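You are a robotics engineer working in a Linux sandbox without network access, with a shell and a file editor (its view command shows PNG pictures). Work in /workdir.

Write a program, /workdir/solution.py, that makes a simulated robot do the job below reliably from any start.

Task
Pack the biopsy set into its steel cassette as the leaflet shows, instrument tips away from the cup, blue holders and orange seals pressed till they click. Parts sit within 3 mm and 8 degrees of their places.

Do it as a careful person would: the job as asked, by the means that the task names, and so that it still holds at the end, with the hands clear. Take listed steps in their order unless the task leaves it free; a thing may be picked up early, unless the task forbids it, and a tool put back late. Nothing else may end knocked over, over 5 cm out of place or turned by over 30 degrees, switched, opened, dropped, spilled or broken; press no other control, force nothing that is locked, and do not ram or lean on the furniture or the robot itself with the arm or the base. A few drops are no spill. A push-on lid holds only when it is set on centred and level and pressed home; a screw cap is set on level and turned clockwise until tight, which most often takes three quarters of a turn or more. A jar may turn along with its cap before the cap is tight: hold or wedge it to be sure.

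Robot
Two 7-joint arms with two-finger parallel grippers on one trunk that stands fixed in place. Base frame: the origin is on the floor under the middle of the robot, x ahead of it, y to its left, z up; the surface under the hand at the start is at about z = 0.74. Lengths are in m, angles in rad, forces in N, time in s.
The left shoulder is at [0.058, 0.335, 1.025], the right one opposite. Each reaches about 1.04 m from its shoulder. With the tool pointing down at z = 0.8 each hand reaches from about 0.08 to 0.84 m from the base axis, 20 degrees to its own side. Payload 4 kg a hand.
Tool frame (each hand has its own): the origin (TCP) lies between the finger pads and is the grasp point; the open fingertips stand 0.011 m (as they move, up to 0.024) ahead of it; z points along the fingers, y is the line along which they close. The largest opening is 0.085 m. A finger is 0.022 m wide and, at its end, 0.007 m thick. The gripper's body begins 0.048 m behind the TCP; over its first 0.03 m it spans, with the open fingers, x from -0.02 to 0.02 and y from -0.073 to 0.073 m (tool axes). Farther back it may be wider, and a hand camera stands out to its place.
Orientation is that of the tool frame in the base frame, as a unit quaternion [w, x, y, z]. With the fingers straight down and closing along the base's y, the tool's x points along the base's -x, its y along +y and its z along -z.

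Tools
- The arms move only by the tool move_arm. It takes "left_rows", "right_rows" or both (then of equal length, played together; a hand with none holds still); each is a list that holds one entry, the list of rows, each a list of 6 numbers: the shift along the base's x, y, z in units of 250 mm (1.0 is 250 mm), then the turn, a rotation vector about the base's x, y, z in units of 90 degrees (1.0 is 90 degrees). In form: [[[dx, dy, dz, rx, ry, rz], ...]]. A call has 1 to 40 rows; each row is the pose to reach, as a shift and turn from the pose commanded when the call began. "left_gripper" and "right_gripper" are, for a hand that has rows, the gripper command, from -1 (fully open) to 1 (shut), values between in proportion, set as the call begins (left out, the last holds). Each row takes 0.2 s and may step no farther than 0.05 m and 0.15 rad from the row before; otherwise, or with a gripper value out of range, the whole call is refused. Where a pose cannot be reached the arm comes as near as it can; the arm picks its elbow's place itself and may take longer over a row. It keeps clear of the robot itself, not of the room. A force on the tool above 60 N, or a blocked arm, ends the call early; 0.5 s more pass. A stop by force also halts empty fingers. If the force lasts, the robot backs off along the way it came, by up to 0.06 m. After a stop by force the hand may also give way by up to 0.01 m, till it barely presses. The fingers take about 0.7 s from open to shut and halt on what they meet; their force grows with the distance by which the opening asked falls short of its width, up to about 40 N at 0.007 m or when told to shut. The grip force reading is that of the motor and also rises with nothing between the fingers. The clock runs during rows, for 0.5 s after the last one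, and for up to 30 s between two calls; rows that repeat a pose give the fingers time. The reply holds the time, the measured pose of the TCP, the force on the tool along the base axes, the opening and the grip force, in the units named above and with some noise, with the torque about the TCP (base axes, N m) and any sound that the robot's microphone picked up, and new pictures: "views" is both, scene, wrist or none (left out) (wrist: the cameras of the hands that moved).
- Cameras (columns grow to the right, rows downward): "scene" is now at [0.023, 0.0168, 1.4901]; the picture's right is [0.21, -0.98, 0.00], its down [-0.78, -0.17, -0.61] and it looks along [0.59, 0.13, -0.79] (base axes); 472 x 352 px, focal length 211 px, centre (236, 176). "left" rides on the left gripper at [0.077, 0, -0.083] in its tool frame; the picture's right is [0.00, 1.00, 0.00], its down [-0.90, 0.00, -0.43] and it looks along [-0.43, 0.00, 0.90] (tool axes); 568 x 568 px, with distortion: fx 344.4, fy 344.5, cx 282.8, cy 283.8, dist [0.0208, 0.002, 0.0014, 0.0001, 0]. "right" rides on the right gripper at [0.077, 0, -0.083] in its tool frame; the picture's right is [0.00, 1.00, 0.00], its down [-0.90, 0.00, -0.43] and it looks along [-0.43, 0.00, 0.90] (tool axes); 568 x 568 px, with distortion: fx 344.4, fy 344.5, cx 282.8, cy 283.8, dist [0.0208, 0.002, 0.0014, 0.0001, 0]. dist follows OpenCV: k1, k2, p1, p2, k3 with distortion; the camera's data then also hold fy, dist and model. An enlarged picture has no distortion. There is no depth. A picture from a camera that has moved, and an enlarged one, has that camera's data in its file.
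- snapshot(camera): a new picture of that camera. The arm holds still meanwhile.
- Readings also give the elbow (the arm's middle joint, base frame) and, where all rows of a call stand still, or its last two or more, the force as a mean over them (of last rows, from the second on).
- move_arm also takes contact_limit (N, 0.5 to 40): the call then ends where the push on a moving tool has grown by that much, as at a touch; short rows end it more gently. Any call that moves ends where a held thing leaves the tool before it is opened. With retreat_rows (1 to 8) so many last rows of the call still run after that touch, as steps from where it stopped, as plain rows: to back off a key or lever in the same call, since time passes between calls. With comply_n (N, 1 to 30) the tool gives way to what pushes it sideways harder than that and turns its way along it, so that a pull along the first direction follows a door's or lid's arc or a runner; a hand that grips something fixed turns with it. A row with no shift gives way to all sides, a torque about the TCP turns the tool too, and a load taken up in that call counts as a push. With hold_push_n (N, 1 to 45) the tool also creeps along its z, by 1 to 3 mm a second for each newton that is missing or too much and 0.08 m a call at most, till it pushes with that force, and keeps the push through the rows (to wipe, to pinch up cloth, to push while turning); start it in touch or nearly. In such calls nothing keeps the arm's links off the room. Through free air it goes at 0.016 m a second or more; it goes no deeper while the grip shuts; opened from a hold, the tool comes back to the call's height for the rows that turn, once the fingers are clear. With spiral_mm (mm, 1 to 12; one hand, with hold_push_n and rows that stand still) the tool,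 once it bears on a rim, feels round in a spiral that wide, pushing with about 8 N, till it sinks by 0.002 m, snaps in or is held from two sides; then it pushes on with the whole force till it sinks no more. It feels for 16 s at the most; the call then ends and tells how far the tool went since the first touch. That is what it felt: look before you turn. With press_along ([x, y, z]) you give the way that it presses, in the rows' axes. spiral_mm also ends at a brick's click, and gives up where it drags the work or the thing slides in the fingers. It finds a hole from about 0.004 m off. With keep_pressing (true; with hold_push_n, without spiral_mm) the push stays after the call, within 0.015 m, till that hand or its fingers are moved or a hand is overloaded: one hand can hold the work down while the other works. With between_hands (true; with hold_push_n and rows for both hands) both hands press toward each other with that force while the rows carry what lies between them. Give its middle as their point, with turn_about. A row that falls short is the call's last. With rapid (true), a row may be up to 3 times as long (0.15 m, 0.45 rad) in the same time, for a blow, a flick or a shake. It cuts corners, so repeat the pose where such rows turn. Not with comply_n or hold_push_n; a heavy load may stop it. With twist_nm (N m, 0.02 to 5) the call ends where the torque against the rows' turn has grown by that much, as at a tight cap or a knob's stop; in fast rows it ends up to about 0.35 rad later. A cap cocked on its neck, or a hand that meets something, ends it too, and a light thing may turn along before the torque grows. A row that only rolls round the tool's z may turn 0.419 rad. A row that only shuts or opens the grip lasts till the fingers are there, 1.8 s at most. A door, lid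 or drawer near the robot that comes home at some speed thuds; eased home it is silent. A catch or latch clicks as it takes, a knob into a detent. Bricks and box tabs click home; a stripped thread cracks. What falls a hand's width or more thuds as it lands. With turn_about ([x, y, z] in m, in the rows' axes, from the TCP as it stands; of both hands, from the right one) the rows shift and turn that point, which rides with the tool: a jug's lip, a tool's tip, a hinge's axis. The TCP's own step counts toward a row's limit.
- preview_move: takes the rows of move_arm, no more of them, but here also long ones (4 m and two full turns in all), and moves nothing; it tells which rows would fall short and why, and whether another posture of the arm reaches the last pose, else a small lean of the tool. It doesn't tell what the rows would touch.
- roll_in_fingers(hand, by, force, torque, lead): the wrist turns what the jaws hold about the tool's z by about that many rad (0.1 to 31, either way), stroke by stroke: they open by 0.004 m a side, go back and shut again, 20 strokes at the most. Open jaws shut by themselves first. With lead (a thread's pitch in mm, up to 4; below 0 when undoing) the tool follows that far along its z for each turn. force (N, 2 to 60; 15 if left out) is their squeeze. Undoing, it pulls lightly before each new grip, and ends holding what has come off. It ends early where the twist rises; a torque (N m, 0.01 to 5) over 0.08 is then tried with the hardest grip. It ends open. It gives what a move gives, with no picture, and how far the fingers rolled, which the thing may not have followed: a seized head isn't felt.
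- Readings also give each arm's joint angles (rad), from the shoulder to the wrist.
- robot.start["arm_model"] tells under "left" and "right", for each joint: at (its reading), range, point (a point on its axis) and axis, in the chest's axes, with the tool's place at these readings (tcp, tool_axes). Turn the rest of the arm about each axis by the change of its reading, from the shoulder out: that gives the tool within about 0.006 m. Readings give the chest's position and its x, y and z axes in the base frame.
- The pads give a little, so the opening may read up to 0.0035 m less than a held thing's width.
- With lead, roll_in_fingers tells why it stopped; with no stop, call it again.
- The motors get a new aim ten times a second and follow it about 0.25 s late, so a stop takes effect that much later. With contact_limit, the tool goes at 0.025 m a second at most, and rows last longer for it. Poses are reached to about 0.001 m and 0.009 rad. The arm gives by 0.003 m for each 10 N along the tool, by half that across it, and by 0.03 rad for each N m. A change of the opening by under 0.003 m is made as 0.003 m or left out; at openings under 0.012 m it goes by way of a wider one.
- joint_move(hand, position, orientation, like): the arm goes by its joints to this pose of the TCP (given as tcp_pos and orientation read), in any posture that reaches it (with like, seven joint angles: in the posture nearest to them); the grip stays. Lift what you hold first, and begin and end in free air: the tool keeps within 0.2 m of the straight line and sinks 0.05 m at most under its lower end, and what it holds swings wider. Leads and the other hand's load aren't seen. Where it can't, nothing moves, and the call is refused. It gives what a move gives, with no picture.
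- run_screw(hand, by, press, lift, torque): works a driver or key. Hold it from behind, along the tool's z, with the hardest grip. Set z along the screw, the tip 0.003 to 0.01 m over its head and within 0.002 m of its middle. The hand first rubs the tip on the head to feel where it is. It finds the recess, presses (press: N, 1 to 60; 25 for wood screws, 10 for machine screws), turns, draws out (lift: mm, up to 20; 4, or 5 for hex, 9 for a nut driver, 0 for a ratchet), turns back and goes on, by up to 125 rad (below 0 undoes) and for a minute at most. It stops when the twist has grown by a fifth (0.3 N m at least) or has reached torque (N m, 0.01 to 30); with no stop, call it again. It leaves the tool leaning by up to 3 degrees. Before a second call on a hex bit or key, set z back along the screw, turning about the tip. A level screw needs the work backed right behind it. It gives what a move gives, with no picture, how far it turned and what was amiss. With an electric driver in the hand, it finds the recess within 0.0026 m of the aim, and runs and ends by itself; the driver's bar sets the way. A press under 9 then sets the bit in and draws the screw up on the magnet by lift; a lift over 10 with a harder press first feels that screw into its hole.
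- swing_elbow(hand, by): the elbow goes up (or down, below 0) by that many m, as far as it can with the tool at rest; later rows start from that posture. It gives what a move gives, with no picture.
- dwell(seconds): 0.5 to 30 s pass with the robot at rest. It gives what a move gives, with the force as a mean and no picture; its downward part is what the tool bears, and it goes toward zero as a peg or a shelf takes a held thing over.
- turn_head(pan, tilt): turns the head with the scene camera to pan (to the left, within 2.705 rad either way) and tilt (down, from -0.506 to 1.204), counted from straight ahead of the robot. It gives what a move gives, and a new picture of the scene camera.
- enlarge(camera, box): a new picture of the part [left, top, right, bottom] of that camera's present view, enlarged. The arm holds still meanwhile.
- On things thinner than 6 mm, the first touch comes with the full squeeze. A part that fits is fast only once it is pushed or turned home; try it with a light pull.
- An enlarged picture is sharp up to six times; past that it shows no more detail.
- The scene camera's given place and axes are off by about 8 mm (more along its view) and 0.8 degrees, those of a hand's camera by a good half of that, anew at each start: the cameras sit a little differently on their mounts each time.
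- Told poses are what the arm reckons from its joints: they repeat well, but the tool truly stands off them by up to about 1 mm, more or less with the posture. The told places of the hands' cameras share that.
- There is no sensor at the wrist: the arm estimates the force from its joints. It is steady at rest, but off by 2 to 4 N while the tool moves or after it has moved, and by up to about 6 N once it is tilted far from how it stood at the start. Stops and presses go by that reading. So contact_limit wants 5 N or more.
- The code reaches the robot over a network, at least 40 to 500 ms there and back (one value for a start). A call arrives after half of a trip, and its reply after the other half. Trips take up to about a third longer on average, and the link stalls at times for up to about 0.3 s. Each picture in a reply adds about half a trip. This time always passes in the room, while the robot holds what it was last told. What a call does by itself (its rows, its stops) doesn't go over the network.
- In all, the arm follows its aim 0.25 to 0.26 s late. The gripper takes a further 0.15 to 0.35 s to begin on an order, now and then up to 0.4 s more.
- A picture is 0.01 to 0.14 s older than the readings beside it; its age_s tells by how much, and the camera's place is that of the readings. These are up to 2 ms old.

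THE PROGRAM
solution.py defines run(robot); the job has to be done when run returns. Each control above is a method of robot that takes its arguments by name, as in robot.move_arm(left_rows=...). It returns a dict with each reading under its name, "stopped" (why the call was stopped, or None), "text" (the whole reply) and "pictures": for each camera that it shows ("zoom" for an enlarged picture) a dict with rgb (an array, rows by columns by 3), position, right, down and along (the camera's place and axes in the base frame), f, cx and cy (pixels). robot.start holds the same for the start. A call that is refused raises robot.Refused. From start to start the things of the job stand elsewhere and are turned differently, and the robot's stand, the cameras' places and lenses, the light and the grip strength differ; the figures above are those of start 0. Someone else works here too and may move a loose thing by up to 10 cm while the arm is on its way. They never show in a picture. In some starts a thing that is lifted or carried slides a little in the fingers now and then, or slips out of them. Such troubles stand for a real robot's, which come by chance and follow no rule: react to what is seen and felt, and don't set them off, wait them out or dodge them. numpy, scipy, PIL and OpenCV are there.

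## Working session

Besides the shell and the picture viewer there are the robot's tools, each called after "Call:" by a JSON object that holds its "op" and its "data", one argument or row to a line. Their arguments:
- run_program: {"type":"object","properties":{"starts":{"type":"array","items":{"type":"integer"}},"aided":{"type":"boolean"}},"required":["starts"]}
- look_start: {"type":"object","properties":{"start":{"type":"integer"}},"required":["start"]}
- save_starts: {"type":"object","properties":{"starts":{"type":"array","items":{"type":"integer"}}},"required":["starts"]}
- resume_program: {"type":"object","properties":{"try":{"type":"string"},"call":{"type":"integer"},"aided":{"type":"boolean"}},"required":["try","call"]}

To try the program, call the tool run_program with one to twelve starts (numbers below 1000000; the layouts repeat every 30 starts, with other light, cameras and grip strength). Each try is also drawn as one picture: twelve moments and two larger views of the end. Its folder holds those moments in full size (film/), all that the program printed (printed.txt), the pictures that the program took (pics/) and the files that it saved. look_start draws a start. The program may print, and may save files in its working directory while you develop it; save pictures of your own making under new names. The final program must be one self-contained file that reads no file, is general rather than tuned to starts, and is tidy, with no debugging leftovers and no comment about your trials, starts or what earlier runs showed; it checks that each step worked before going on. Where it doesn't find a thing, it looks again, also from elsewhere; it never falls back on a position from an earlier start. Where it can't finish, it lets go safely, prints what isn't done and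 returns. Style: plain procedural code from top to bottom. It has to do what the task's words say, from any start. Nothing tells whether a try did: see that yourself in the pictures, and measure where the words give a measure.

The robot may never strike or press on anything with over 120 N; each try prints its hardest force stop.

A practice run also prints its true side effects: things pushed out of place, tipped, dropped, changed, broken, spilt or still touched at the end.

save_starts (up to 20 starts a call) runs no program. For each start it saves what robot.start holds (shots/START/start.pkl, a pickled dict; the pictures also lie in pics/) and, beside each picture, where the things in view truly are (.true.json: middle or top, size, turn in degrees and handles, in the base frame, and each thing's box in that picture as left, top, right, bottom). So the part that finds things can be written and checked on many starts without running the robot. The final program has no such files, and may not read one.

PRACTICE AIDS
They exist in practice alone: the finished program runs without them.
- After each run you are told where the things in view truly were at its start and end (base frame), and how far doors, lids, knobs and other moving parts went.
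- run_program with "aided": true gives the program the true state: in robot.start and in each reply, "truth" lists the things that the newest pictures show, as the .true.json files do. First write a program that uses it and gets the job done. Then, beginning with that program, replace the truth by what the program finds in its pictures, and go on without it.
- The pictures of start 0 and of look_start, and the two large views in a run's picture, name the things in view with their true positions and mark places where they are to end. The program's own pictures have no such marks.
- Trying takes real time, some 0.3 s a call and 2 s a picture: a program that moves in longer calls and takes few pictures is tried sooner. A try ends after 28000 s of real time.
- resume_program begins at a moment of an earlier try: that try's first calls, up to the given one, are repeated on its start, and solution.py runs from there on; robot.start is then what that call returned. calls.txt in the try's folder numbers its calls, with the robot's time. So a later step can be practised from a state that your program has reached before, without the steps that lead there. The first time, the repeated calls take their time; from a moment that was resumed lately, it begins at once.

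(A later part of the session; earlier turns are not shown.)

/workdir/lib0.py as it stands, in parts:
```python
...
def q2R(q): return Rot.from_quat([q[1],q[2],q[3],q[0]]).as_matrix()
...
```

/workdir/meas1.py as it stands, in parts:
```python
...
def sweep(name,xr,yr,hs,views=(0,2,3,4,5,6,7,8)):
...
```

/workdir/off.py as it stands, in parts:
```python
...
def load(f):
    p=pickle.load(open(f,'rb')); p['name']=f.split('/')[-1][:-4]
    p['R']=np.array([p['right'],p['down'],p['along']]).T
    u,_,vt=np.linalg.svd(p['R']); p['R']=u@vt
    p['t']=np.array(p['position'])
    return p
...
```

View /workdir/m.png

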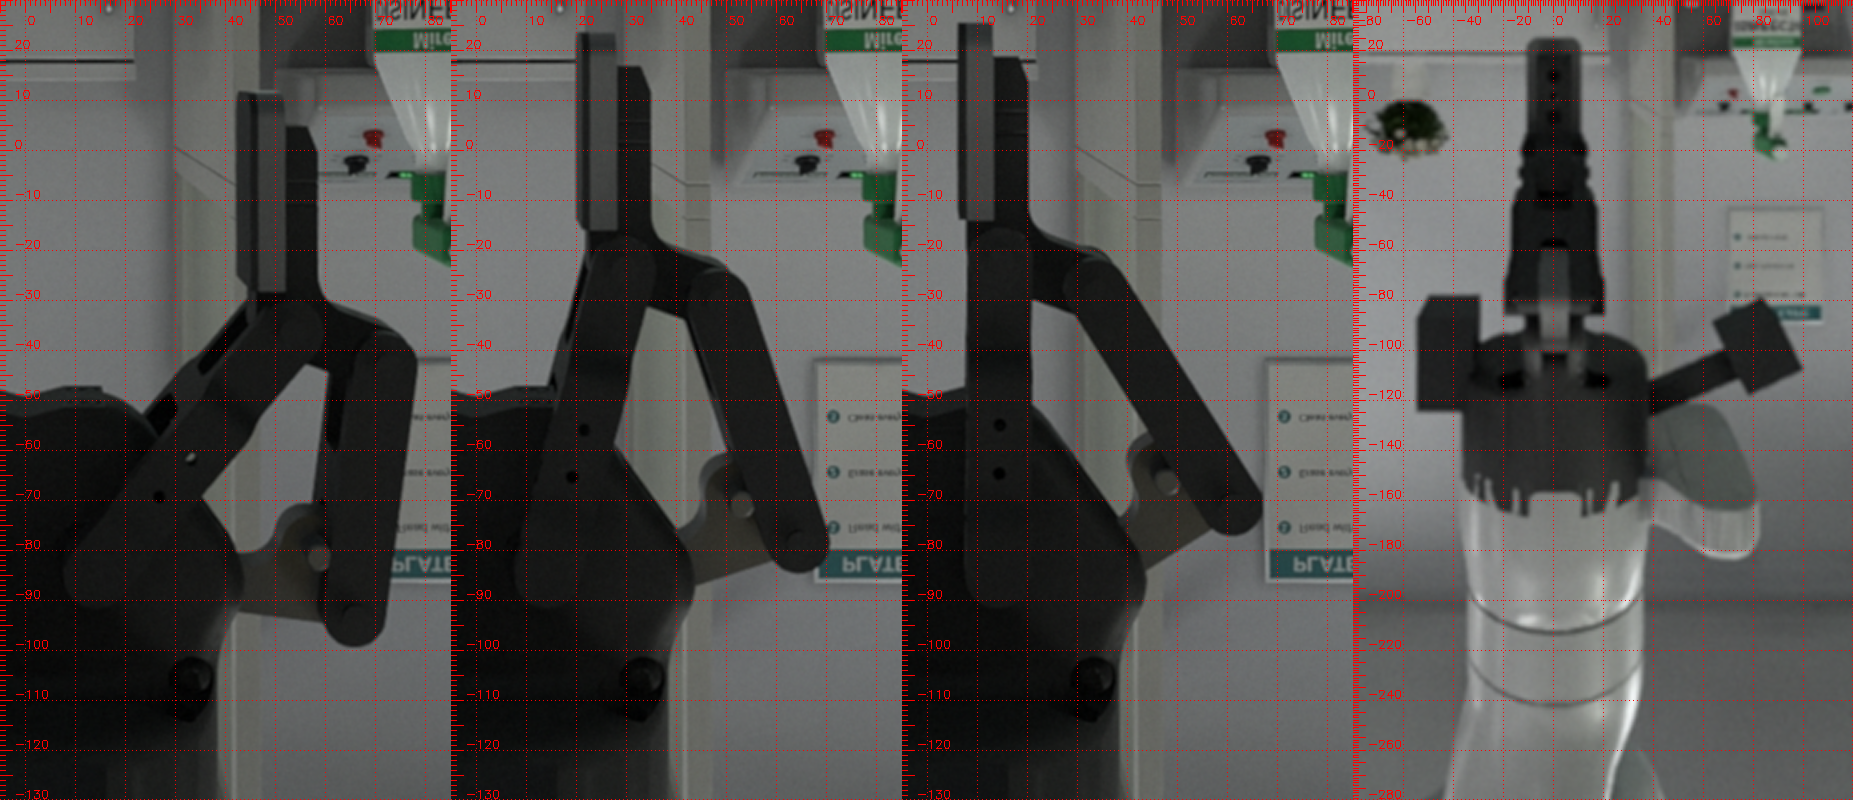

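```bash
cd /workdir && cat > meas5.py <<'E'
exec(open('meas1.py').read().split("sweep('slotB'")[0])
W={f.split('/')[-1][:4]:load(f) for f in sorted(glob.glob('runs/007_start6/v0*.pkl'))}
M0=np.array([[0,1,0],[-.902,0,-.4315],[-.4315,0,.902]]).T
for k,v in list(W.items())[:36:2]:
    l=v['last']; Rt=q2R(l['right_orientation']); pt=np.array(l['right_tcp_pos'])
    e=Rot.from_matrix(v['R']@(Rt@M0).T).as_rotvec()
    print(k,'base',np.degrees(e).round(2),'tool',np.degrees(Rt.T@e).round(2),(Rt.T@(v['t']-pt)*1000).round(1),l['right_joint angles'])
E
python3 meas5.py 2>&1 | grep -v Warn
```

```text
v001 base [-0.1  -0.01  0.03] tool [-0.08  0.01 -0.07] [ 77.9   2.1 -82.8] [0.525, 0.548, 0.024, 1.667, 0.375, 0.569, -0.791]
v003 base [-0.07  0.02 -0.01] tool [-0.07 -0.02 -0.03] [ 77.8   1.9 -82.9] [0.443, 0.62, 0.08, 1.831, 0.386, 0.307, -0.735]
v005 base [-0.01  0.1   0.01] tool [ 0.1  -0.03  0.01] [ 78.1   1.8 -82.6] [0.037, 0.824, -0.672, 1.108, 0.354, 1.23, 0.789]
v007 base [-0.02  0.08  0.05] tool [-0.02 -0.08 -0.05] [ 78.    2.  -82.2] [0.291, 0.913, -0.208, 0.869, 0.169, 1.374, -0.454]
v009 base [-0.16  0.08 -0.05] tool [-0.15  0.1   0.02] [ 77.7   1.6 -82.3] [0.464, 0.744, 0.089, 0.939, 0.113, 1.438, -1.459]
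v011 base [-0.01  0.05  0.02] tool [-0.02 -0.05 -0.02] [ 78.2   1.5 -82.4] [-0.023, 1.166, -0.113, 0.574, 0.089, 1.841, -0.042]
v013 base [-0.07 -0.03  0.01] tool [-0.06  0.03 -0.04] [ 77.9   2.  -82.8] [-0.443, 0.625, -0.232, 1.754, 0.044, 0.347, 0.246]
v015 base [-0.1   0.14 -0.01] tool [ 0.13 -0.1  -0.05] [ 78.    1.6 -82.4] [0.044, 0.925, -0.134, 1.138, 0.581, 1.208, 1.197]
v017 base [ 0.02 -0.02 -0.  ] tool [ 0.02  0.02 -0.01] [ 77.6   1.9 -82.4] [-0.269, 0.897, 0.04, 1.19, 0.093, 1.475, 0.267]
v019 base [-0.07  0.01  0.02] tool [-0.05 -0.01 -0.05] [ 77.7   1.9 -82.3] [0.244, 0.644, 0.045, 1.592, 0.138, 0.469, -0.321]
v021 base [-0.06 -0.02  0.05] tool [-0.06  0.02 -0.04] [ 78.3   1.3 -83.2] [0.162, 1.316, 0.002, 0.059, 0.002, 1.833, -0.096]
v023 base [-0.09  0.1  -0.09] tool [-0.07 -0.1   0.11] [ 78.    1.9 -82.2] [-0.038, 1.351, 0.0, 0.106, 0.01, 1.972, 0.04]
v025 base [-0.11  0.04 -0.06] tool [-0.11 -0.07  0.02] [ 77.8   1.5 -82.7] [-0.176, 0.182, -0.073, 2.532, -0.017, 0.099, 0.389]
v027 base [ 0.05  0.14 -0.03] tool [ 0.13  0.05 -0.03] [ 78.    1.8 -82.4] [0.293, 0.461, -0.265, 2.217, 0.67, 0.852, 0.476]
v029 base [-0.04 -0.01 -0.05] tool [-0.01  0.01  0.06] [ 77.8   2.3 -82.1] [-0.194, 1.358, 0.007, 0.161, 0.079, 2.021, 0.211]
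v031 base [-0.13  0.    0.09] tool [-0.07 -0.   -0.14] [ 78.    1.7 -82.5] [1.326, 0.41, 0.7, 2.218, 0.091, 0.258, -0.796]
v033 base [-0.07  0.15 -0.01] tool [ 0.14 -0.07 -0.05] [ 78.1   1.8 -82.4] [0.763, 0.84, -0.12, 1.285, 0.375, 1.384, 0.574]
v035 base [-0.09  0.18  0.02] tool [-0.08  0.09  0.16] [ 77.8   1.8 -82.4] [-0.049, 0.686, 0.244, 2.133, -1.292, 1.457, -0.295]
```

```bash
mkdir -p /workdir/src && cd /workdir
cat > src/a_base.py <<'E'
"""Packs the biopsy set into its cassette in the order of the leaflet.

Poses are 4 x 4 matrices in the base frame and lengths are in m; shapes are written in mm.
"""
import itertools
import pickle, time  #D

import cv2
import numpy as np
from scipy.optimize import least_squares
from scipy.spatial import ConvexHull, cKDTree
from scipy.spatial.transform import Rotation

MM = 0.001
X, Y, Z = np.eye(3)
HANDS = ("left", "right")
SIDE = {"left": 1, "right": -1}

state = {}


class Trouble(Exception):
    """A step did not work out and has to be tried afresh."""


def note(*words):  #D
    with open("log.txt", "a") as f:  #D
        print("%6.1f" % state.get("reply", {}).get("time", 0), "%5.0f" % time.process_time(), *words, file=f)  #D
def brief(pose):  #D
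    return "%s %s" % (np.round(pose[:3, 3] / MM, 1).tolist(), np.round(np.degrees(rotvec(pose)), 1).tolist())  #D
# ---------------------------------------------------------------- geometry

def shift(x=0.0, y=0.0, z=0.0):
    pose = np.eye(4)
    pose[:3, 3] = x, y, z
    return pose


def spin(vector):
    pose = np.eye(4)
    pose[:3, :3] = cv2.Rodrigues(np.asarray(vector, float))[0]
    return pose


def turn(axis, degrees):
    return spin(axis * np.radians(degrees))


def rotvec(pose):
    return Rotation.from_matrix(pose[:3, :3]).as_rotvec()


def inverse(pose):
    return np.linalg.inv(pose)


def apply(pose, points):
    return points @ pose[:3, :3].T + pose[:3, 3]


def placed_at(pose, point):
    pose = pose.copy()
    pose[:3, 3] = point
    return pose


def length(vectors):
    return np.linalg.norm(vectors, axis=-1)


def unit(vectors):
    return vectors / np.maximum(length(vectors), 1e-12)[..., None]


def heading(vector):
    return np.degrees(np.arctan2(vector[1], vector[0]))


def angle_between(a, b):
    return np.degrees(np.arccos(np.clip(unit(a) @ unit(b), -1, 1)))


def nudge(step):
    """The small motion made of three shifts and a rotation vector."""
    return shift(*step[:3]) @ spin(step[3:6])


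E
cat > src/c_arm.py <<'E'
# ---------------------------------------------------------------- the arms

UPPER_ARM, FOREARM, WRIST = 0.421, 0.3145, 0.3095
JOINT_SIGNS = {"left": np.array([-1, 1, 1, 1, 1, 1, 1]), "right": np.array([1, 1, -1, 1, -1, 1, -1])}
DOWN = turn(X, 180)


def shoulder(hand):
    return np.array([0.06, 0.335 * SIDE[hand], 1.025])


def other(hand):
    return "left" if hand == "right" else "right"


def tool_from_joints(hand, joints):
    a = joints * JOINT_SIGNS[hand]
    pose = shift(*shoulder(hand))
    for i, link in enumerate((UPPER_ARM, FOREARM, WRIST)):
        pose = pose @ spin(Z * a[2 * i]) @ spin(Y * a[2 * i + 1]) @ shift(z=link)
    return pose @ spin(Z * (a[6] + np.pi))


def posture(hand, tool):
    """Elbow-up joint angles for a tool pose and how strained they are (inf: out of reach)."""
    span = tool[:3, 3] - WRIST * tool[:3, 2] - shoulder(hand)
    best = None, np.inf
    if not 0.29 < length(span) < 0.72:
        return best
    bend = np.arccos((span @ span - UPPER_ARM ** 2 - FOREARM ** 2) / (2 * UPPER_ARM * FOREARM))
    for swivel in (0.0, 0.6, -0.6):
        a, b = FOREARM * np.sin(bend) * np.array([np.cos(swivel), np.sin(swivel)])
        out = np.sqrt(max(span[0] ** 2 + span[1] ** 2 - b * b, 1e-6))
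        pan = np.arctan2(span[1], span[0]) - np.arctan2(b, out)
        pitch = np.arctan2(out, span[2]) - np.arctan2(a, UPPER_ARM + FOREARM * np.cos(bend))
        forearm = spin(Z * pan) @ spin(Y * pitch) @ spin(Z * swivel) @ spin(Y * bend)
        m = forearm[:3, :3].T @ tool[:3, :3] * [-1, -1, 1]
        twist, flex, roll = np.arctan2(m[1, 2], m[0, 2]), np.arccos(np.clip(m[2, 2], -1, 1)), np.arctan2(m[2, 1], -m[2, 0])
        if flex > 1.95 or abs(twist) > 2.6 or abs(roll) > 2.8 or abs(pan) > 1.9:
            continue
        excess = np.maximum([0.8 - bend, flex - 1.7, 0.5 - flex, abs(twist) - 1.5, abs(roll) - 2.2], 0)
        strain = excess @ [4, 3, 6, 1.5, 2] + 0.4 * abs(swivel) + 0.05 * abs(roll)
        if strain < best[1]:
            best = np.array([pan, pitch, swivel, bend, twist, flex, roll]) * JOINT_SIGNS[hand], strain
        if strain < 0.3:
            break
    return best


def tool_pose(hand):
    w, x, y, z = state["reply"][hand + "_orientation"]
    return shift(*state["reply"][hand + "_tcp_pos"]) @ spin(Rotation.from_quat([x, y, z, w]).as_rotvec())


def opening(hand):
    return state["reply"][hand + "_gripper_width"]


def force(hand):
    return np.array(state["reply"][hand + "_ft_force"])


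def take_reply(hand, reply, target):
    """Keeps the readings and the commanded pose; tells whether the call ran to its end."""
    state["reply"] = reply
    state["clicks"] += sum(line.startswith("heard") and ("snap" in line or "click" in line)
                           for line in reply["text"].splitlines())
    complete = not reply["stopped"] and "out of reach" not in reply["text"]
    state["aim"][hand] = target if complete else tool_pose(hand)
    extra = [l[:230] for l in reply["text"].splitlines() if not l.startswith(("time", "left_", "right_", "chest", "head ", "left joints", "right joints"))]  #D
    note("    ", hand[0], brief(tool_pose(hand) @ DOWN), "err", np.round((tool_pose(hand) - target)[:3, 3] / MM, 1).tolist(), "F", force(hand).tolist(), "w", opening(hand), reply[hand + "_grasp_force"], *extra)  #D
    return complete


def move(hand, *targets, width=None, step=0.04, rest=0, **options):
    """Moves in straight lines through the targets; the fingers set off for the width at once."""
    start = last = state["aim"][hand]
    rows = []
    for target in targets or [start]:
        way, swing = (target - last)[:3, 3], rotvec(target @ inverse(last))
        count = int(max(length(way) / step, length(swing) / 0.13)) + 1
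        for share in np.arange(1, count + 1) / count:
            turned = rotvec(spin(swing * share) @ last @ inverse(start))
            rows.append([*((last - start)[:3, 3] + way * share) / 0.25, *turned / (np.pi / 2)])
        last = target
    options[hand + "_rows"] = [np.array(rows + rows[-1:] * rest).tolist()]
    if width is not None:
        options[hand + "_gripper"] = float(np.clip(1 - 2 * width / 0.085, -1, 1))
    return take_reply(hand, state["robot"].move_arm(**options), last)


def swing_to(hand, target):
    """Goes to a pose in free air by the joints."""
    x, y, z, w = Rotation.from_matrix(target[:3, :3]).as_quat().tolist()
    reply = state["robot"].joint_move(hand=hand, position=target[:3, 3].tolist(), orientation=[w, x, y, z],
                                      like=posture(hand, target)[0].tolist())
    return take_reply(hand, reply, target)


def travel(hand, target):
    joints = posture(hand, target)[0]
    change = np.abs(joints - state["reply"][hand + "_joint angles"]).max()
    if change > 0.9 or not move(hand, target):
        swing_to(hand, target)


def outward(hand, point, lean, roll=0, sideways=0):
    """A tool orientation that leans away from the shoulder, with the camera on the far side."""
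    return turn(Z, heading(point - shoulder(hand))) @ turn(Y, -lean) @ turn(X, sideways) @ turn(Z, roll) @ DOWN


def park(hand):
    spot = np.array([0.36, 0.52 * SIDE[hand], 1.03])
    if length(tool_pose(hand)[:3, 3] - spot) > 0.02:
        travel(hand, placed_at(outward(hand, spot, -5), spot))


E
cat > src/d_cam.py <<'E'
# ---------------------------------------------------------------- the hand cameras

HOLE_PITCH, HOLE_ROWS = 11 * MM, np.array([5, 9])


def told_camera(picture):
    axes = np.array([picture["right"], picture["down"], picture["along"]]).T
    return shift(*picture["position"]) @ spin(Rotation.from_matrix(axes).as_rotvec())


def project(view, points):
    local = apply(inverse(view["camera"]), points)
    return view["centre"] + view["f"] * local[..., :2] / np.maximum(local[..., 2:], 1e-3)


def cast(view, pixels, height):
    """Where the rays through these pixels meet a level plane."""
    pixels = np.atleast_2d(pixels)
    rays = np.c_[(pixels - view["centre"]) / view["f"], np.ones(len(pixels))] @ view["camera"][:3, :3].T
    eye = view["camera"][:3, 3]
    return eye + rays * (height - eye[2]) / np.minimum(rays[:, 2:], -0.05)


def rectify(view, image, plane, half, pixel):
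    """The picture as it falls on the x-y plane of a pose; that origin is the middle pixel."""
    count = np.round(np.multiply(half, [1, 1]) / pixel).astype(int)
    cells = np.array([[pixel, 0, -count[0] * pixel], [0, pixel, -count[1] * pixel], [0, 0, 0], [0, 0, 1]])
    lens = np.array([[view["f"], 0, view["centre"][0]], [0, view["f"], view["centre"][1]], [0, 0, 1]])
    excess = pixel / pixel_size(view, plane[:3, 3])
    if excess > 1.3:
        image = cv2.GaussianBlur(image, (0, 0), 0.4 * excess)
    return cv2.warpPerspective(image, lens @ (inverse(view["camera"]) @ plane)[:3] @ cells, tuple(2 * count + 1),
                               flags=cv2.INTER_LINEAR | cv2.WARP_INVERSE_MAP, borderMode=cv2.BORDER_REPLICATE)


def pixel_size(view, point):
    return length(point - view["camera"][:3, 3]) / view["f"]


def photo(hand, point, half):
    """An enlarged picture that reaches `half` to each side of a point."""
    lens = state["robot"].start["pictures"][hand]
    size = lens["rgb"].shape[0]
    whole = {"camera": tool_pose(hand) @ state["mount"][hand] @ state["skew"][hand],
             "f": lens["f"], "centre": np.array([lens["cx"], lens["cy"]])}
    reach = np.clip(half * lens["f"] / apply(inverse(whole["camera"]), point)[2], size / 12, size / 2 - 4)
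    middle = np.clip(project(whole, point), reach + 1, size - reach - 1)
    box = np.round([*middle - reach, *middle + reach]).astype(int).tolist()
    picture = state["robot"].enlarge(camera=hand, box=box)["pictures"]["zoom"]
    told = told_camera(picture)
    view = {"hand": hand, "rgb": picture["rgb"] * state["balance"][hand], "f": picture["f"],
            "centre": np.array([picture["cx"], picture["cy"]]), "told": told, "camera": told @ state["skew"][hand],
            "tool": tool_pose(hand), "width": opening(hand)}
    state["shots"] = state.get("shots", 0) + 1  #D
    view["n"] = state["shots"]  #D
    pickle.dump({**view, "rgb": picture["rgb"], "balance": state["balance"][hand], "cassette": state.get("cassette"), "truth": state["reply"].get("truth"), "time": state["reply"]["time"]}, open("v%03d.pkl" % view["n"], "wb"))  #D
    note("    photo", view["n"])  #D
    return view


def camera_at(hand, orientation, eye):
    """The tool pose that brings the hand's camera to a point."""
    return placed_at(orientation, eye - apply(orientation, state["mount"][hand][:3, 3]))


def look_from(hand, eye):
    """Brings the camera to a point, looking down as squarely as the arm's reach allows."""
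    options = [(camera_at(hand, outward(hand, eye, lean), eye), abs(lean - 18) / 25) for lean in range(-7, 49, 5)]
    tool, _ = min(options, key=lambda option: posture(hand, option[0])[1] + option[1])
    if posture(hand, tool)[0] is None:
        raise Trouble("out of sight")
    travel(hand, tool)


def floor_holes(view, floor, half):
    """Small round dark spots in the plane of the cassette's floor, as points of that plane."""
    pixel = 0.35 * MM
    grey = cv2.GaussianBlur(rectify(view, view["rgb"].mean(axis=2), floor, half, pixel), (0, 0), 0.8)
    ground = cv2.morphologyEx(grey, cv2.MORPH_CLOSE, cv2.getStructuringElement(cv2.MORPH_ELLIPSE, (15, 15)))
    dark = 1 - grey / (ground + 1)
    _, _, stats, centres = cv2.connectedComponentsWithStats((dark > 0.25).astype(np.uint8))
    wide, high, area = stats[:, 2:].T
    good = (area > 30) & (area < 130) & (np.abs(wide - high) <= 2) & (area > 0.62 * wide * high)
    return np.c_[(centres[good] - np.array(grey.shape[::-1]) // 2) * pixel, np.zeros(good.sum())]


def grid_points(spots):
    """The spots that have two neighbours at the pitch of the grid and none nearer."""
    if len(spots) < 12:
        return spots[:0]
    gaps = cKDTree(spots).query(spots, 3)[0][:, 1:]
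    return spots[(np.abs(gaps / HOLE_PITCH - 1) < 0.08).all(axis=1)]


def match_holes(view, floor, leeway):
    """Pairs the holes in a picture with the grid: their places on the floor and their pixels."""
    spots = grid_points(floor_holes(view, floor, (0.085, 0.125), ))
    if len(spots) < 12:
        return None
    cells = spots[:, :2] / HOLE_PITCH
    phase = np.angle(np.exp(2j * np.pi * cells).sum(axis=0)) / (2 * np.pi)
    index = np.round(cells - phase)
    on_grid = length(cells - phase - index) < 0.35
    slip = max(map(np.array, itertools.product(range(-leeway, leeway + 1), repeat=2)),
               key=lambda s: (np.abs(index[on_grid] - s) <= HOLE_ROWS).all(axis=1).sum() - 2 * length(s + phase))
    keep = on_grid & (np.abs(index - slip) <= HOLE_ROWS).all(axis=1)
    return np.c_[(index - slip)[keep] * HOLE_PITCH, np.zeros(keep.sum())], project(view, apply(floor, spots[keep]))


def find_cassette(hand):
    """Looks for the perforated floor from several places and returns its rough pose."""
    for x, y in ((0.6, 0.02), (0.6, 0.25), (0.6, -0.15), (0.42, 0.05)):
        look_from(hand, np.array([x, y, 1.12]))
        level = shift(x + 0.05, y, TABLE_HEIGHT + FLOOR_HEIGHT)
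        spots = grid_points(floor_holes(photo(hand, level[:3, 3], 0.24), level, 0.26))
        if len(spots) > 60:
            spots = spots[length(spots - np.median(spots, axis=0)) < 0.14]
            links = spots[cKDTree(spots).query(spots, 2)[1][:, 1]] - spots
            level = level @ spin(Z * np.angle(((links[:, 0] + 1j * links[:, 1]) ** 4).sum()) / 4)
            local = apply(inverse(placed_at(level, 0)), spots)
            return level @ shift(*np.percentile(local, [3, 97], axis=0).mean(axis=0))
    raise Trouble("the cassette is not to be seen")


def calibrate(hand):
    """Finds how the camera sits on its hand, and the cassette's pose, from views of the floor's holes."""
    floor, sights, mounts, guess = state["cassette"], [], [], np.zeros(10)
    spread = np.array([5 * MM] * 3 + [0.01] * 3 + [0.02, 0.02, 5 * MM, 0.1])

    def floor_for(x):
        return floor @ shift(*x[6:9]) @ spin(Z * x[9])

    def misfit(x):
        errors = [(project({**view, "camera": view["told"] @ nudge(x)}, apply(floor_for(x), holes)) - pixels).ravel()
                  * pixel_size(view, floor[:3, 3]) / MM / np.sqrt(len(holes)) for view, holes, pixels in sights]
        return np.concatenate(errors + [0.1 * x / spread])

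    for lean, roll, sideways, distance in ((25, 0, 0, 0.33), (22, 80, 0, 0.27), (12, 130, 0, 0.3),
                                           (32, 0, 22, 0.25), (32, 0, -22, 0.27), (18, -85, 0, 0.26)):
        for extra in (0, 6, 12, 18):
            orientation = outward(hand, floor[:3, 3], lean + extra, roll, sideways)
            sight = apply(orientation @ placed_at(state["mount"][hand], 0), unit(np.array([0, -0.12, 1])))
            tool = camera_at(hand, orientation, floor[:3, 3] - distance * sight)
            if posture(hand, tool)[1] < 2.5:
                break
        else:
            continue
        travel(hand, tool)
        view = photo(hand, floor[:3, 3], 0.125)
        match = match_holes(view, floor_for(guess), 2)
        if match is not None:
            sights.append((view, *match))
            mounts.append(inverse(view["tool"]) @ view["told"])
            guess = least_squares(misfit, guess, loss="soft_l1", f_scale=0.02, x_scale=spread).x
            state["skew"][hand] = nudge(guess)
            note("calib", len(match[0]), np.round(guess / MM, 1).tolist(), "rms", np.round(np.sqrt((misfit(guess)[:-10] ** 2).sum() / len(sights)), 3))  #D
    if len(sights) < 4:
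        raise Trouble("too few views of the cassette's floor")
    state["mount"][hand] = placed_at(spin(Rotation.from_matrix(np.array(mounts)[:, :3, :3]).mean().as_rotvec()),
                                     np.mean(mounts, axis=0)[:3, 3])
    state["cassette"] = floor_for(guess)
    view = {**sights[0][0], "camera": sights[0][0]["told"] @ nudge(guess)}
    steel = np.median(rectify(view, view["rgb"], state["cassette"], (0.05, 0.09), MM).reshape(-1, 3), axis=0)
    state["balance"][hand] = state["balance"][hand] * steel.mean() / steel
    note("cassette", brief(state["cassette"]), "steel", steel, "mount", brief(state["mount"][hand]))  #D


E
cat > src/t_capture.py <<'E'
TABLE_HEIGHT, FLOOR_HEIGHT = 0.74, 0.012
def begin(robot):
    state.update(robot=robot, reply=robot.start, clicks=0)
    state["aim"] = {hand: tool_pose(hand) for hand in HANDS}
    state["mount"] = {hand: inverse(tool_pose(hand)) @ told_camera(robot.start["pictures"][hand]) for hand in HANDS}
    state["skew"] = {hand: np.eye(4) for hand in HANDS}
    state["balance"] = {hand: np.ones(3, np.float32) for hand in HANDS}
def run(robot):
    begin(robot)
    truth = {}
    park("right")
    state["cassette"] = find_cassette("left")
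    note("rough", brief(state["cassette"]))
    for hand in HANDS:
        calibrate(hand)
        B = state["cassette"] @ shift(-0.08, 0, -0.012)
        spots = ((0.10, 0.30), (-0.14, 0.30), (-0.14, 0.02)) if hand == "left" else ((0.12, -0.27), (-0.12, -0.27))
        for x, y in spots:
            look_from(hand, apply(B, np.array([x, y, 0.38])))
            v = photo(hand, apply(B, np.array([x + 0.06, y, 0])), 0.21)
            note("TAG survey", v["n"])
        things = robot.start["truth"]
        for t in things:
            n = t["name"]; p = np.array(t["centre"])
            if "board" in n or n in ("ball probe", "tissue tamper", "blunt obturator") or (p[1] > B[1, 3] - 0.001) != (hand == "left"):
                continue
            side = np.cross(Z, unit((p - shoulder(hand)) * [1, 1, 0]))
            back = np.cross(Z, side)
            for s in (-1, 1):
                try: look_from(hand, p + s * 0.075 * side + 0.02 * back + 0.22 * Z)
                except Trouble: note("no look"); continue
                v = photo(hand, p, 0.16 if "lid" in n else 0.08)
                note("TAG", n, v["n"])
        park(hand)
    pickle.dump({k: state[k] for k in ("mount", "skew", "balance", "cassette")} | {"truth": robot.start["truth"]}, open("state.pkl", "wb"))
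E
cat > build.sh <<'E'
#!/bin/bash
cd /workdir
if [ "$1" = "-f" ]; then cat src/[a-s]_*.py src/z_run.py | grep -v '#D$' > solution.py
else cat src/[a-s]_*.py src/${1:-z_run.py} > solution.py; fi
python3 -m py_compile solution.py && wc -l solution.py
E
chmod +x build.sh; ./build.sh t_capture.py
```

```text
406 solution.py
```

Call:
{"op": "run_program", "data": {
  "starts": [0],
  "aided": true
}}

```text
start 0: the program ran to its end; ended at 139 s after 83 calls; force stops 0; side effects: none; picture: runs/010_start0/film.png
truly, at the start (base frame, m): ball probe middle [0.568, 0.304, 0.765], turned 180.0 degrees; blunt obturator middle [0.568, 0.372, 0.765], turned 180.0 degrees; tissue tamper middle [0.568, 0.27, 0.765], turned 180.0 degrees; depth gauge middle [0.567, 0.339, 0.765], turned -180.0 degrees; white guide bush middle [0.698, -0.125, 0.762], turned -74.0 degrees; black guide bush middle [0.688, -0.179, 0.762], turned -104.0 degrees; pink guide bush middle [0.44, -0.068, 0.754], turned -98.0 degrees; small steel cup middle [0.536, -0.139, 0.762], turned -21.0 degrees; steam indicator vial middle [0.555, -0.226, 0.756], turned 132.0 degrees; cassette lid middle [0.552, 0.1, 0.766], turned -90.0 degrees; notched silicone bar middle [0.585, 0.497, 0.746], turned -177.0 degrees; notched silicone bar middle [0.703, 0.387, 0.754], turned -51.0 degrees; silicone guide block middle [0.772, -0.184, 0.755], turned -132.0 degrees; tamper seal middle [0.477, -0.087, 0.756], turned 2.0 degrees; tamper seal middle [0.618, -0.276, 0.748], turned 166.0 degrees; biopsy set board middle [0.635, 0.1, 0.755], turned -90.0 degrees
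truly, at the end (base frame, m): ball probe middle [0.568, 0.304, 0.765], turned 180.0 degrees; blunt obturator middle [0.568, 0.372, 0.765], turned 180.0 degrees; tissue tamper middle [0.568, 0.27, 0.765], turned 180.0 degrees; depth gauge middle [0.567, 0.339, 0.765], turned -180.0 degrees; small steel cup middle [0.536, -0.139, 0.762], turned -21.0 degrees; steam indicator vial middle [0.555, -0.226, 0.756], turned 132.0 degrees; cassette lid middle [0.552, 0.1, 0.766], turned -90.0 degrees; notched silicone bar middle [0.585, 0.497, 0.746], turned -177.0 degrees; notched silicone bar middle [0.703, 0.387, 0.754], turned -51.0 degrees; silicone guide block middle [0.772, -0.184, 0.755], turned -132.0 degrees; tamper seal middle [0.618, -0.276, 0.748], turned 166.0 degrees
```

```bash
cd /workdir; grep -v '^ *[0-9.]* *[0-9]*     ' runs/010_start0/log.txt | grep -v TAG | cut -c1-200; grep -c reach runs/010_start0/log.txt
```

```text
0
```

```bash
cd /workdir && ls && cat build.sh && cat src/a_base.py && cat src/c_arm.py
```

```text
__pycache__
build.sh
cal1.py
cas6.pkl
e.py
lib0.py
m.png
m1.png
m2.png
meas1.py
meas2.py
meas3.py
meas4.py
meas5.py
mont.py
off.py
pics
runs
shots
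solution.py
src
start0
tab.py
tab2.py
#!/bin/bash
cd /workdir
if [ "$1" = "-f" ]; then cat src/[a-s]_*.py src/z_run.py | grep -v '#D$' > solution.py
else cat src/[a-s]_*.py src/${1:-z_run.py} > solution.py; fi
python3 -m py_compile solution.py && wc -l solution.py
"""Packs the biopsy set into its cassette in the order of the leaflet.

Poses are 4 x 4 matrices in the base frame and lengths are in m; shapes are written in mm.
"""
import itertools
import pickle, time  #D

import cv2
import numpy as np
from scipy.optimize import least_squares
from scipy.spatial import ConvexHull, cKDTree
from scipy.spatial.transform import Rotation

MM = 0.001
X, Y, Z = np.eye(3)
HANDS = ("left", "right")
SIDE = {"left": 1, "right": -1}

state = {}


class Trouble(Exception):
    """A step did not work out and has to be tried afresh."""


def note(*words):  #D
    with open("log.txt", "a") as f:  #D
        print("%6.1f" % state.get("reply", {}).get("time", 0), "%5.0f" % time.process_time(), *words, file=f)  #D
def brief(pose):  #D
    return "%s %s" % (np.round(pose[:3, 3] / MM, 1).tolist(), np.round(np.degrees(rotvec(pose)), 1).tolist())  #D
# ---------------------------------------------------------------- geometry

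def shift(x=0.0, y=0.0, z=0.0):
    pose = np.eye(4)
    pose[:3, 3] = x, y, z
    return pose


def spin(vector):
    pose = np.eye(4)
    pose[:3, :3] = cv2.Rodrigues(np.asarray(vector, float))[0]
    return pose


def turn(axis, degrees):
    return spin(axis * np.radians(degrees))


def rotvec(pose):
    return Rotation.from_matrix(pose[:3, :3]).as_rotvec()


def inverse(pose):
    return np.linalg.inv(pose)


def apply(pose, points):
    return points @ pose[:3, :3].T + pose[:3, 3]


def placed_at(pose, point):
    pose = pose.copy()
    pose[:3, 3] = point
    return pose


def length(vectors):
    return np.linalg.norm(vectors, axis=-1)


def unit(vectors):
    return vectors / np.maximum(length(vectors), 1e-12)[..., None]


def heading(vector):
    return np.degrees(np.arctan2(vector[1], vector[0]))


def angle_between(a, b):
    return np.degrees(np.arccos(np.clip(unit(a) @ unit(b), -1, 1)))


def nudge(step):
    """The small motion made of three shifts and a rotation vector."""
    return shift(*step[:3]) @ spin(step[3:6])


# ---------------------------------------------------------------- the arms

UPPER_ARM, FOREARM, WRIST = 0.421, 0.3145, 0.3095
JOINT_SIGNS = {"left": np.array([-1, 1, 1, 1, 1, 1, 1]), "right": np.array([1, 1, -1, 1, -1, 1, -1])}
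DOWN = turn(X, 180)


def shoulder(hand):
    return np.array([0.06, 0.335 * SIDE[hand], 1.025])


def other(hand):
    return "left" if hand == "right" else "right"


def tool_from_joints(hand, joints):
    a = joints * JOINT_SIGNS[hand]
    pose = shift(*shoulder(hand))
    for i, link in enumerate((UPPER_ARM, FOREARM, WRIST)):
        pose = pose @ spin(Z * a[2 * i]) @ spin(Y * a[2 * i + 1]) @ shift(z=link)
    return pose @ spin(Z * (a[6] + np.pi))


def posture(hand, tool):
    """Elbow-up joint angles for a tool pose and how strained they are (inf: out of reach)."""
    span = tool[:3, 3] - WRIST * tool[:3, 2] - shoulder(hand)
    best = None, np.inf
    if not 0.29 < length(span) < 0.72:
        return best
    bend = np.arccos((span @ span - UPPER_ARM ** 2 - FOREARM ** 2) / (2 * UPPER_ARM * FOREARM))
    for swivel in (0.0, 0.6, -0.6):
        a, b = FOREARM * np.sin(bend) * np.array([np.cos(swivel), np.sin(swivel)])
        out = np.sqrt(max(span[0] ** 2 + span[1] ** 2 - b * b, 1e-6))
        pan = np.arctan2(span[1], span[0]) - np.arctan2(b, out)
        pitch = np.arctan2(out, span[2]) - np.arctan2(a, UPPER_ARM + FOREARM * np.cos(bend))
        forearm = spin(Z * pan) @ spin(Y * pitch) @ spin(Z * swivel) @ spin(Y * bend)
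        m = forearm[:3, :3].T @ tool[:3, :3] * [-1, -1, 1]
        twist, flex, roll = np.arctan2(m[1, 2], m[0, 2]), np.arccos(np.clip(m[2, 2], -1, 1)), np.arctan2(m[2, 1], -m[2, 0])
        if flex > 1.95 or abs(twist) > 2.6 or abs(roll) > 2.8 or abs(pan) > 1.9:
            continue
        excess = np.maximum([0.8 - bend, flex - 1.7, 0.5 - flex, abs(twist) - 1.5, abs(roll) - 2.2], 0)
        strain = excess @ [4, 3, 6, 1.5, 2] + 0.4 * abs(swivel) + 0.05 * abs(roll)
        if strain < best[1]:
            best = np.array([pan, pitch, swivel, bend, twist, flex, roll]) * JOINT_SIGNS[hand], strain
        if strain < 0.3:
            break
    return best


def tool_pose(hand):
    w, x, y, z = state["reply"][hand + "_orientation"]
    return shift(*state["reply"][hand + "_tcp_pos"]) @ spin(Rotation.from_quat([x, y, z, w]).as_rotvec())


def opening(hand):
    return state["reply"][hand + "_gripper_width"]


def force(hand):
    return np.array(state["reply"][hand + "_ft_force"])


def take_reply(hand, reply, target):
    """Keeps the readings and the commanded pose; tells whether the call ran to its end."""
    state["reply"] = reply
    state["clicks"] += sum(line.startswith("heard") and ("snap" in line or "click" in line)
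                           for line in reply["text"].splitlines())
    complete = not reply["stopped"] and "out of reach" not in reply["text"]
    state["aim"][hand] = target if complete else tool_pose(hand)
    extra = [l[:230] for l in reply["text"].splitlines() if not l.startswith(("time", "left_", "right_", "chest", "head ", "left joints", "right joints"))]  #D
    note("    ", hand[0], brief(tool_pose(hand) @ DOWN), "err", np.round((tool_pose(hand) - target)[:3, 3] / MM, 1).tolist(), "F", force(hand).tolist(), "w", opening(hand), reply[hand + "_grasp_force"], *extra)  #D
    return complete


def move(hand, *targets, width=None, step=0.04, rest=0, **options):
    """Moves in straight lines through the targets; the fingers set off for the width at once."""
    start = last = state["aim"][hand]
    rows = []
    for target in targets or [start]:
        way, swing = (target - last)[:3, 3], rotvec(target @ inverse(last))
        count = int(max(length(way) / step, length(swing) / 0.13)) + 1
        for share in np.arange(1, count + 1) / count:
            turned = rotvec(spin(swing * share) @ last @ inverse(start))
            rows.append([*((last - start)[:3, 3] + way * share) / 0.25, *turned / (np.pi / 2)])
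        last = target
    options[hand + "_rows"] = [np.array(rows + rows[-1:] * rest).tolist()]
    if width is not None:
        options[hand + "_gripper"] = float(np.clip(1 - 2 * width / 0.085, -1, 1))
    return take_reply(hand, state["robot"].move_arm(**options), last)


def swing_to(hand, target):
    """Goes to a pose in free air by the joints."""
    x, y, z, w = Rotation.from_matrix(target[:3, :3]).as_quat().tolist()
    reply = state["robot"].joint_move(hand=hand, position=target[:3, 3].tolist(), orientation=[w, x, y, z],
                                      like=posture(hand, target)[0].tolist())
    return take_reply(hand, reply, target)


def travel(hand, target):
    joints = posture(hand, target)[0]
    change = np.abs(joints - state["reply"][hand + "_joint angles"]).max()
    if change > 0.9 or not move(hand, target):
        swing_to(hand, target)


def outward(hand, point, lean, roll=0, sideways=0):
    """A tool orientation that leans away from the shoulder, with the camera on the far side."""
    return turn(Z, heading(point - shoulder(hand))) @ turn(Y, -lean) @ turn(X, sideways) @ turn(Z, roll) @ DOWN


def park(hand):
    spot = np.array([0.36, 0.52 * SIDE[hand], 1.03])
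    if length(tool_pose(hand)[:3, 3] - spot) > 0.02:
        travel(hand, placed_at(outward(hand, spot, -5), spot))
```

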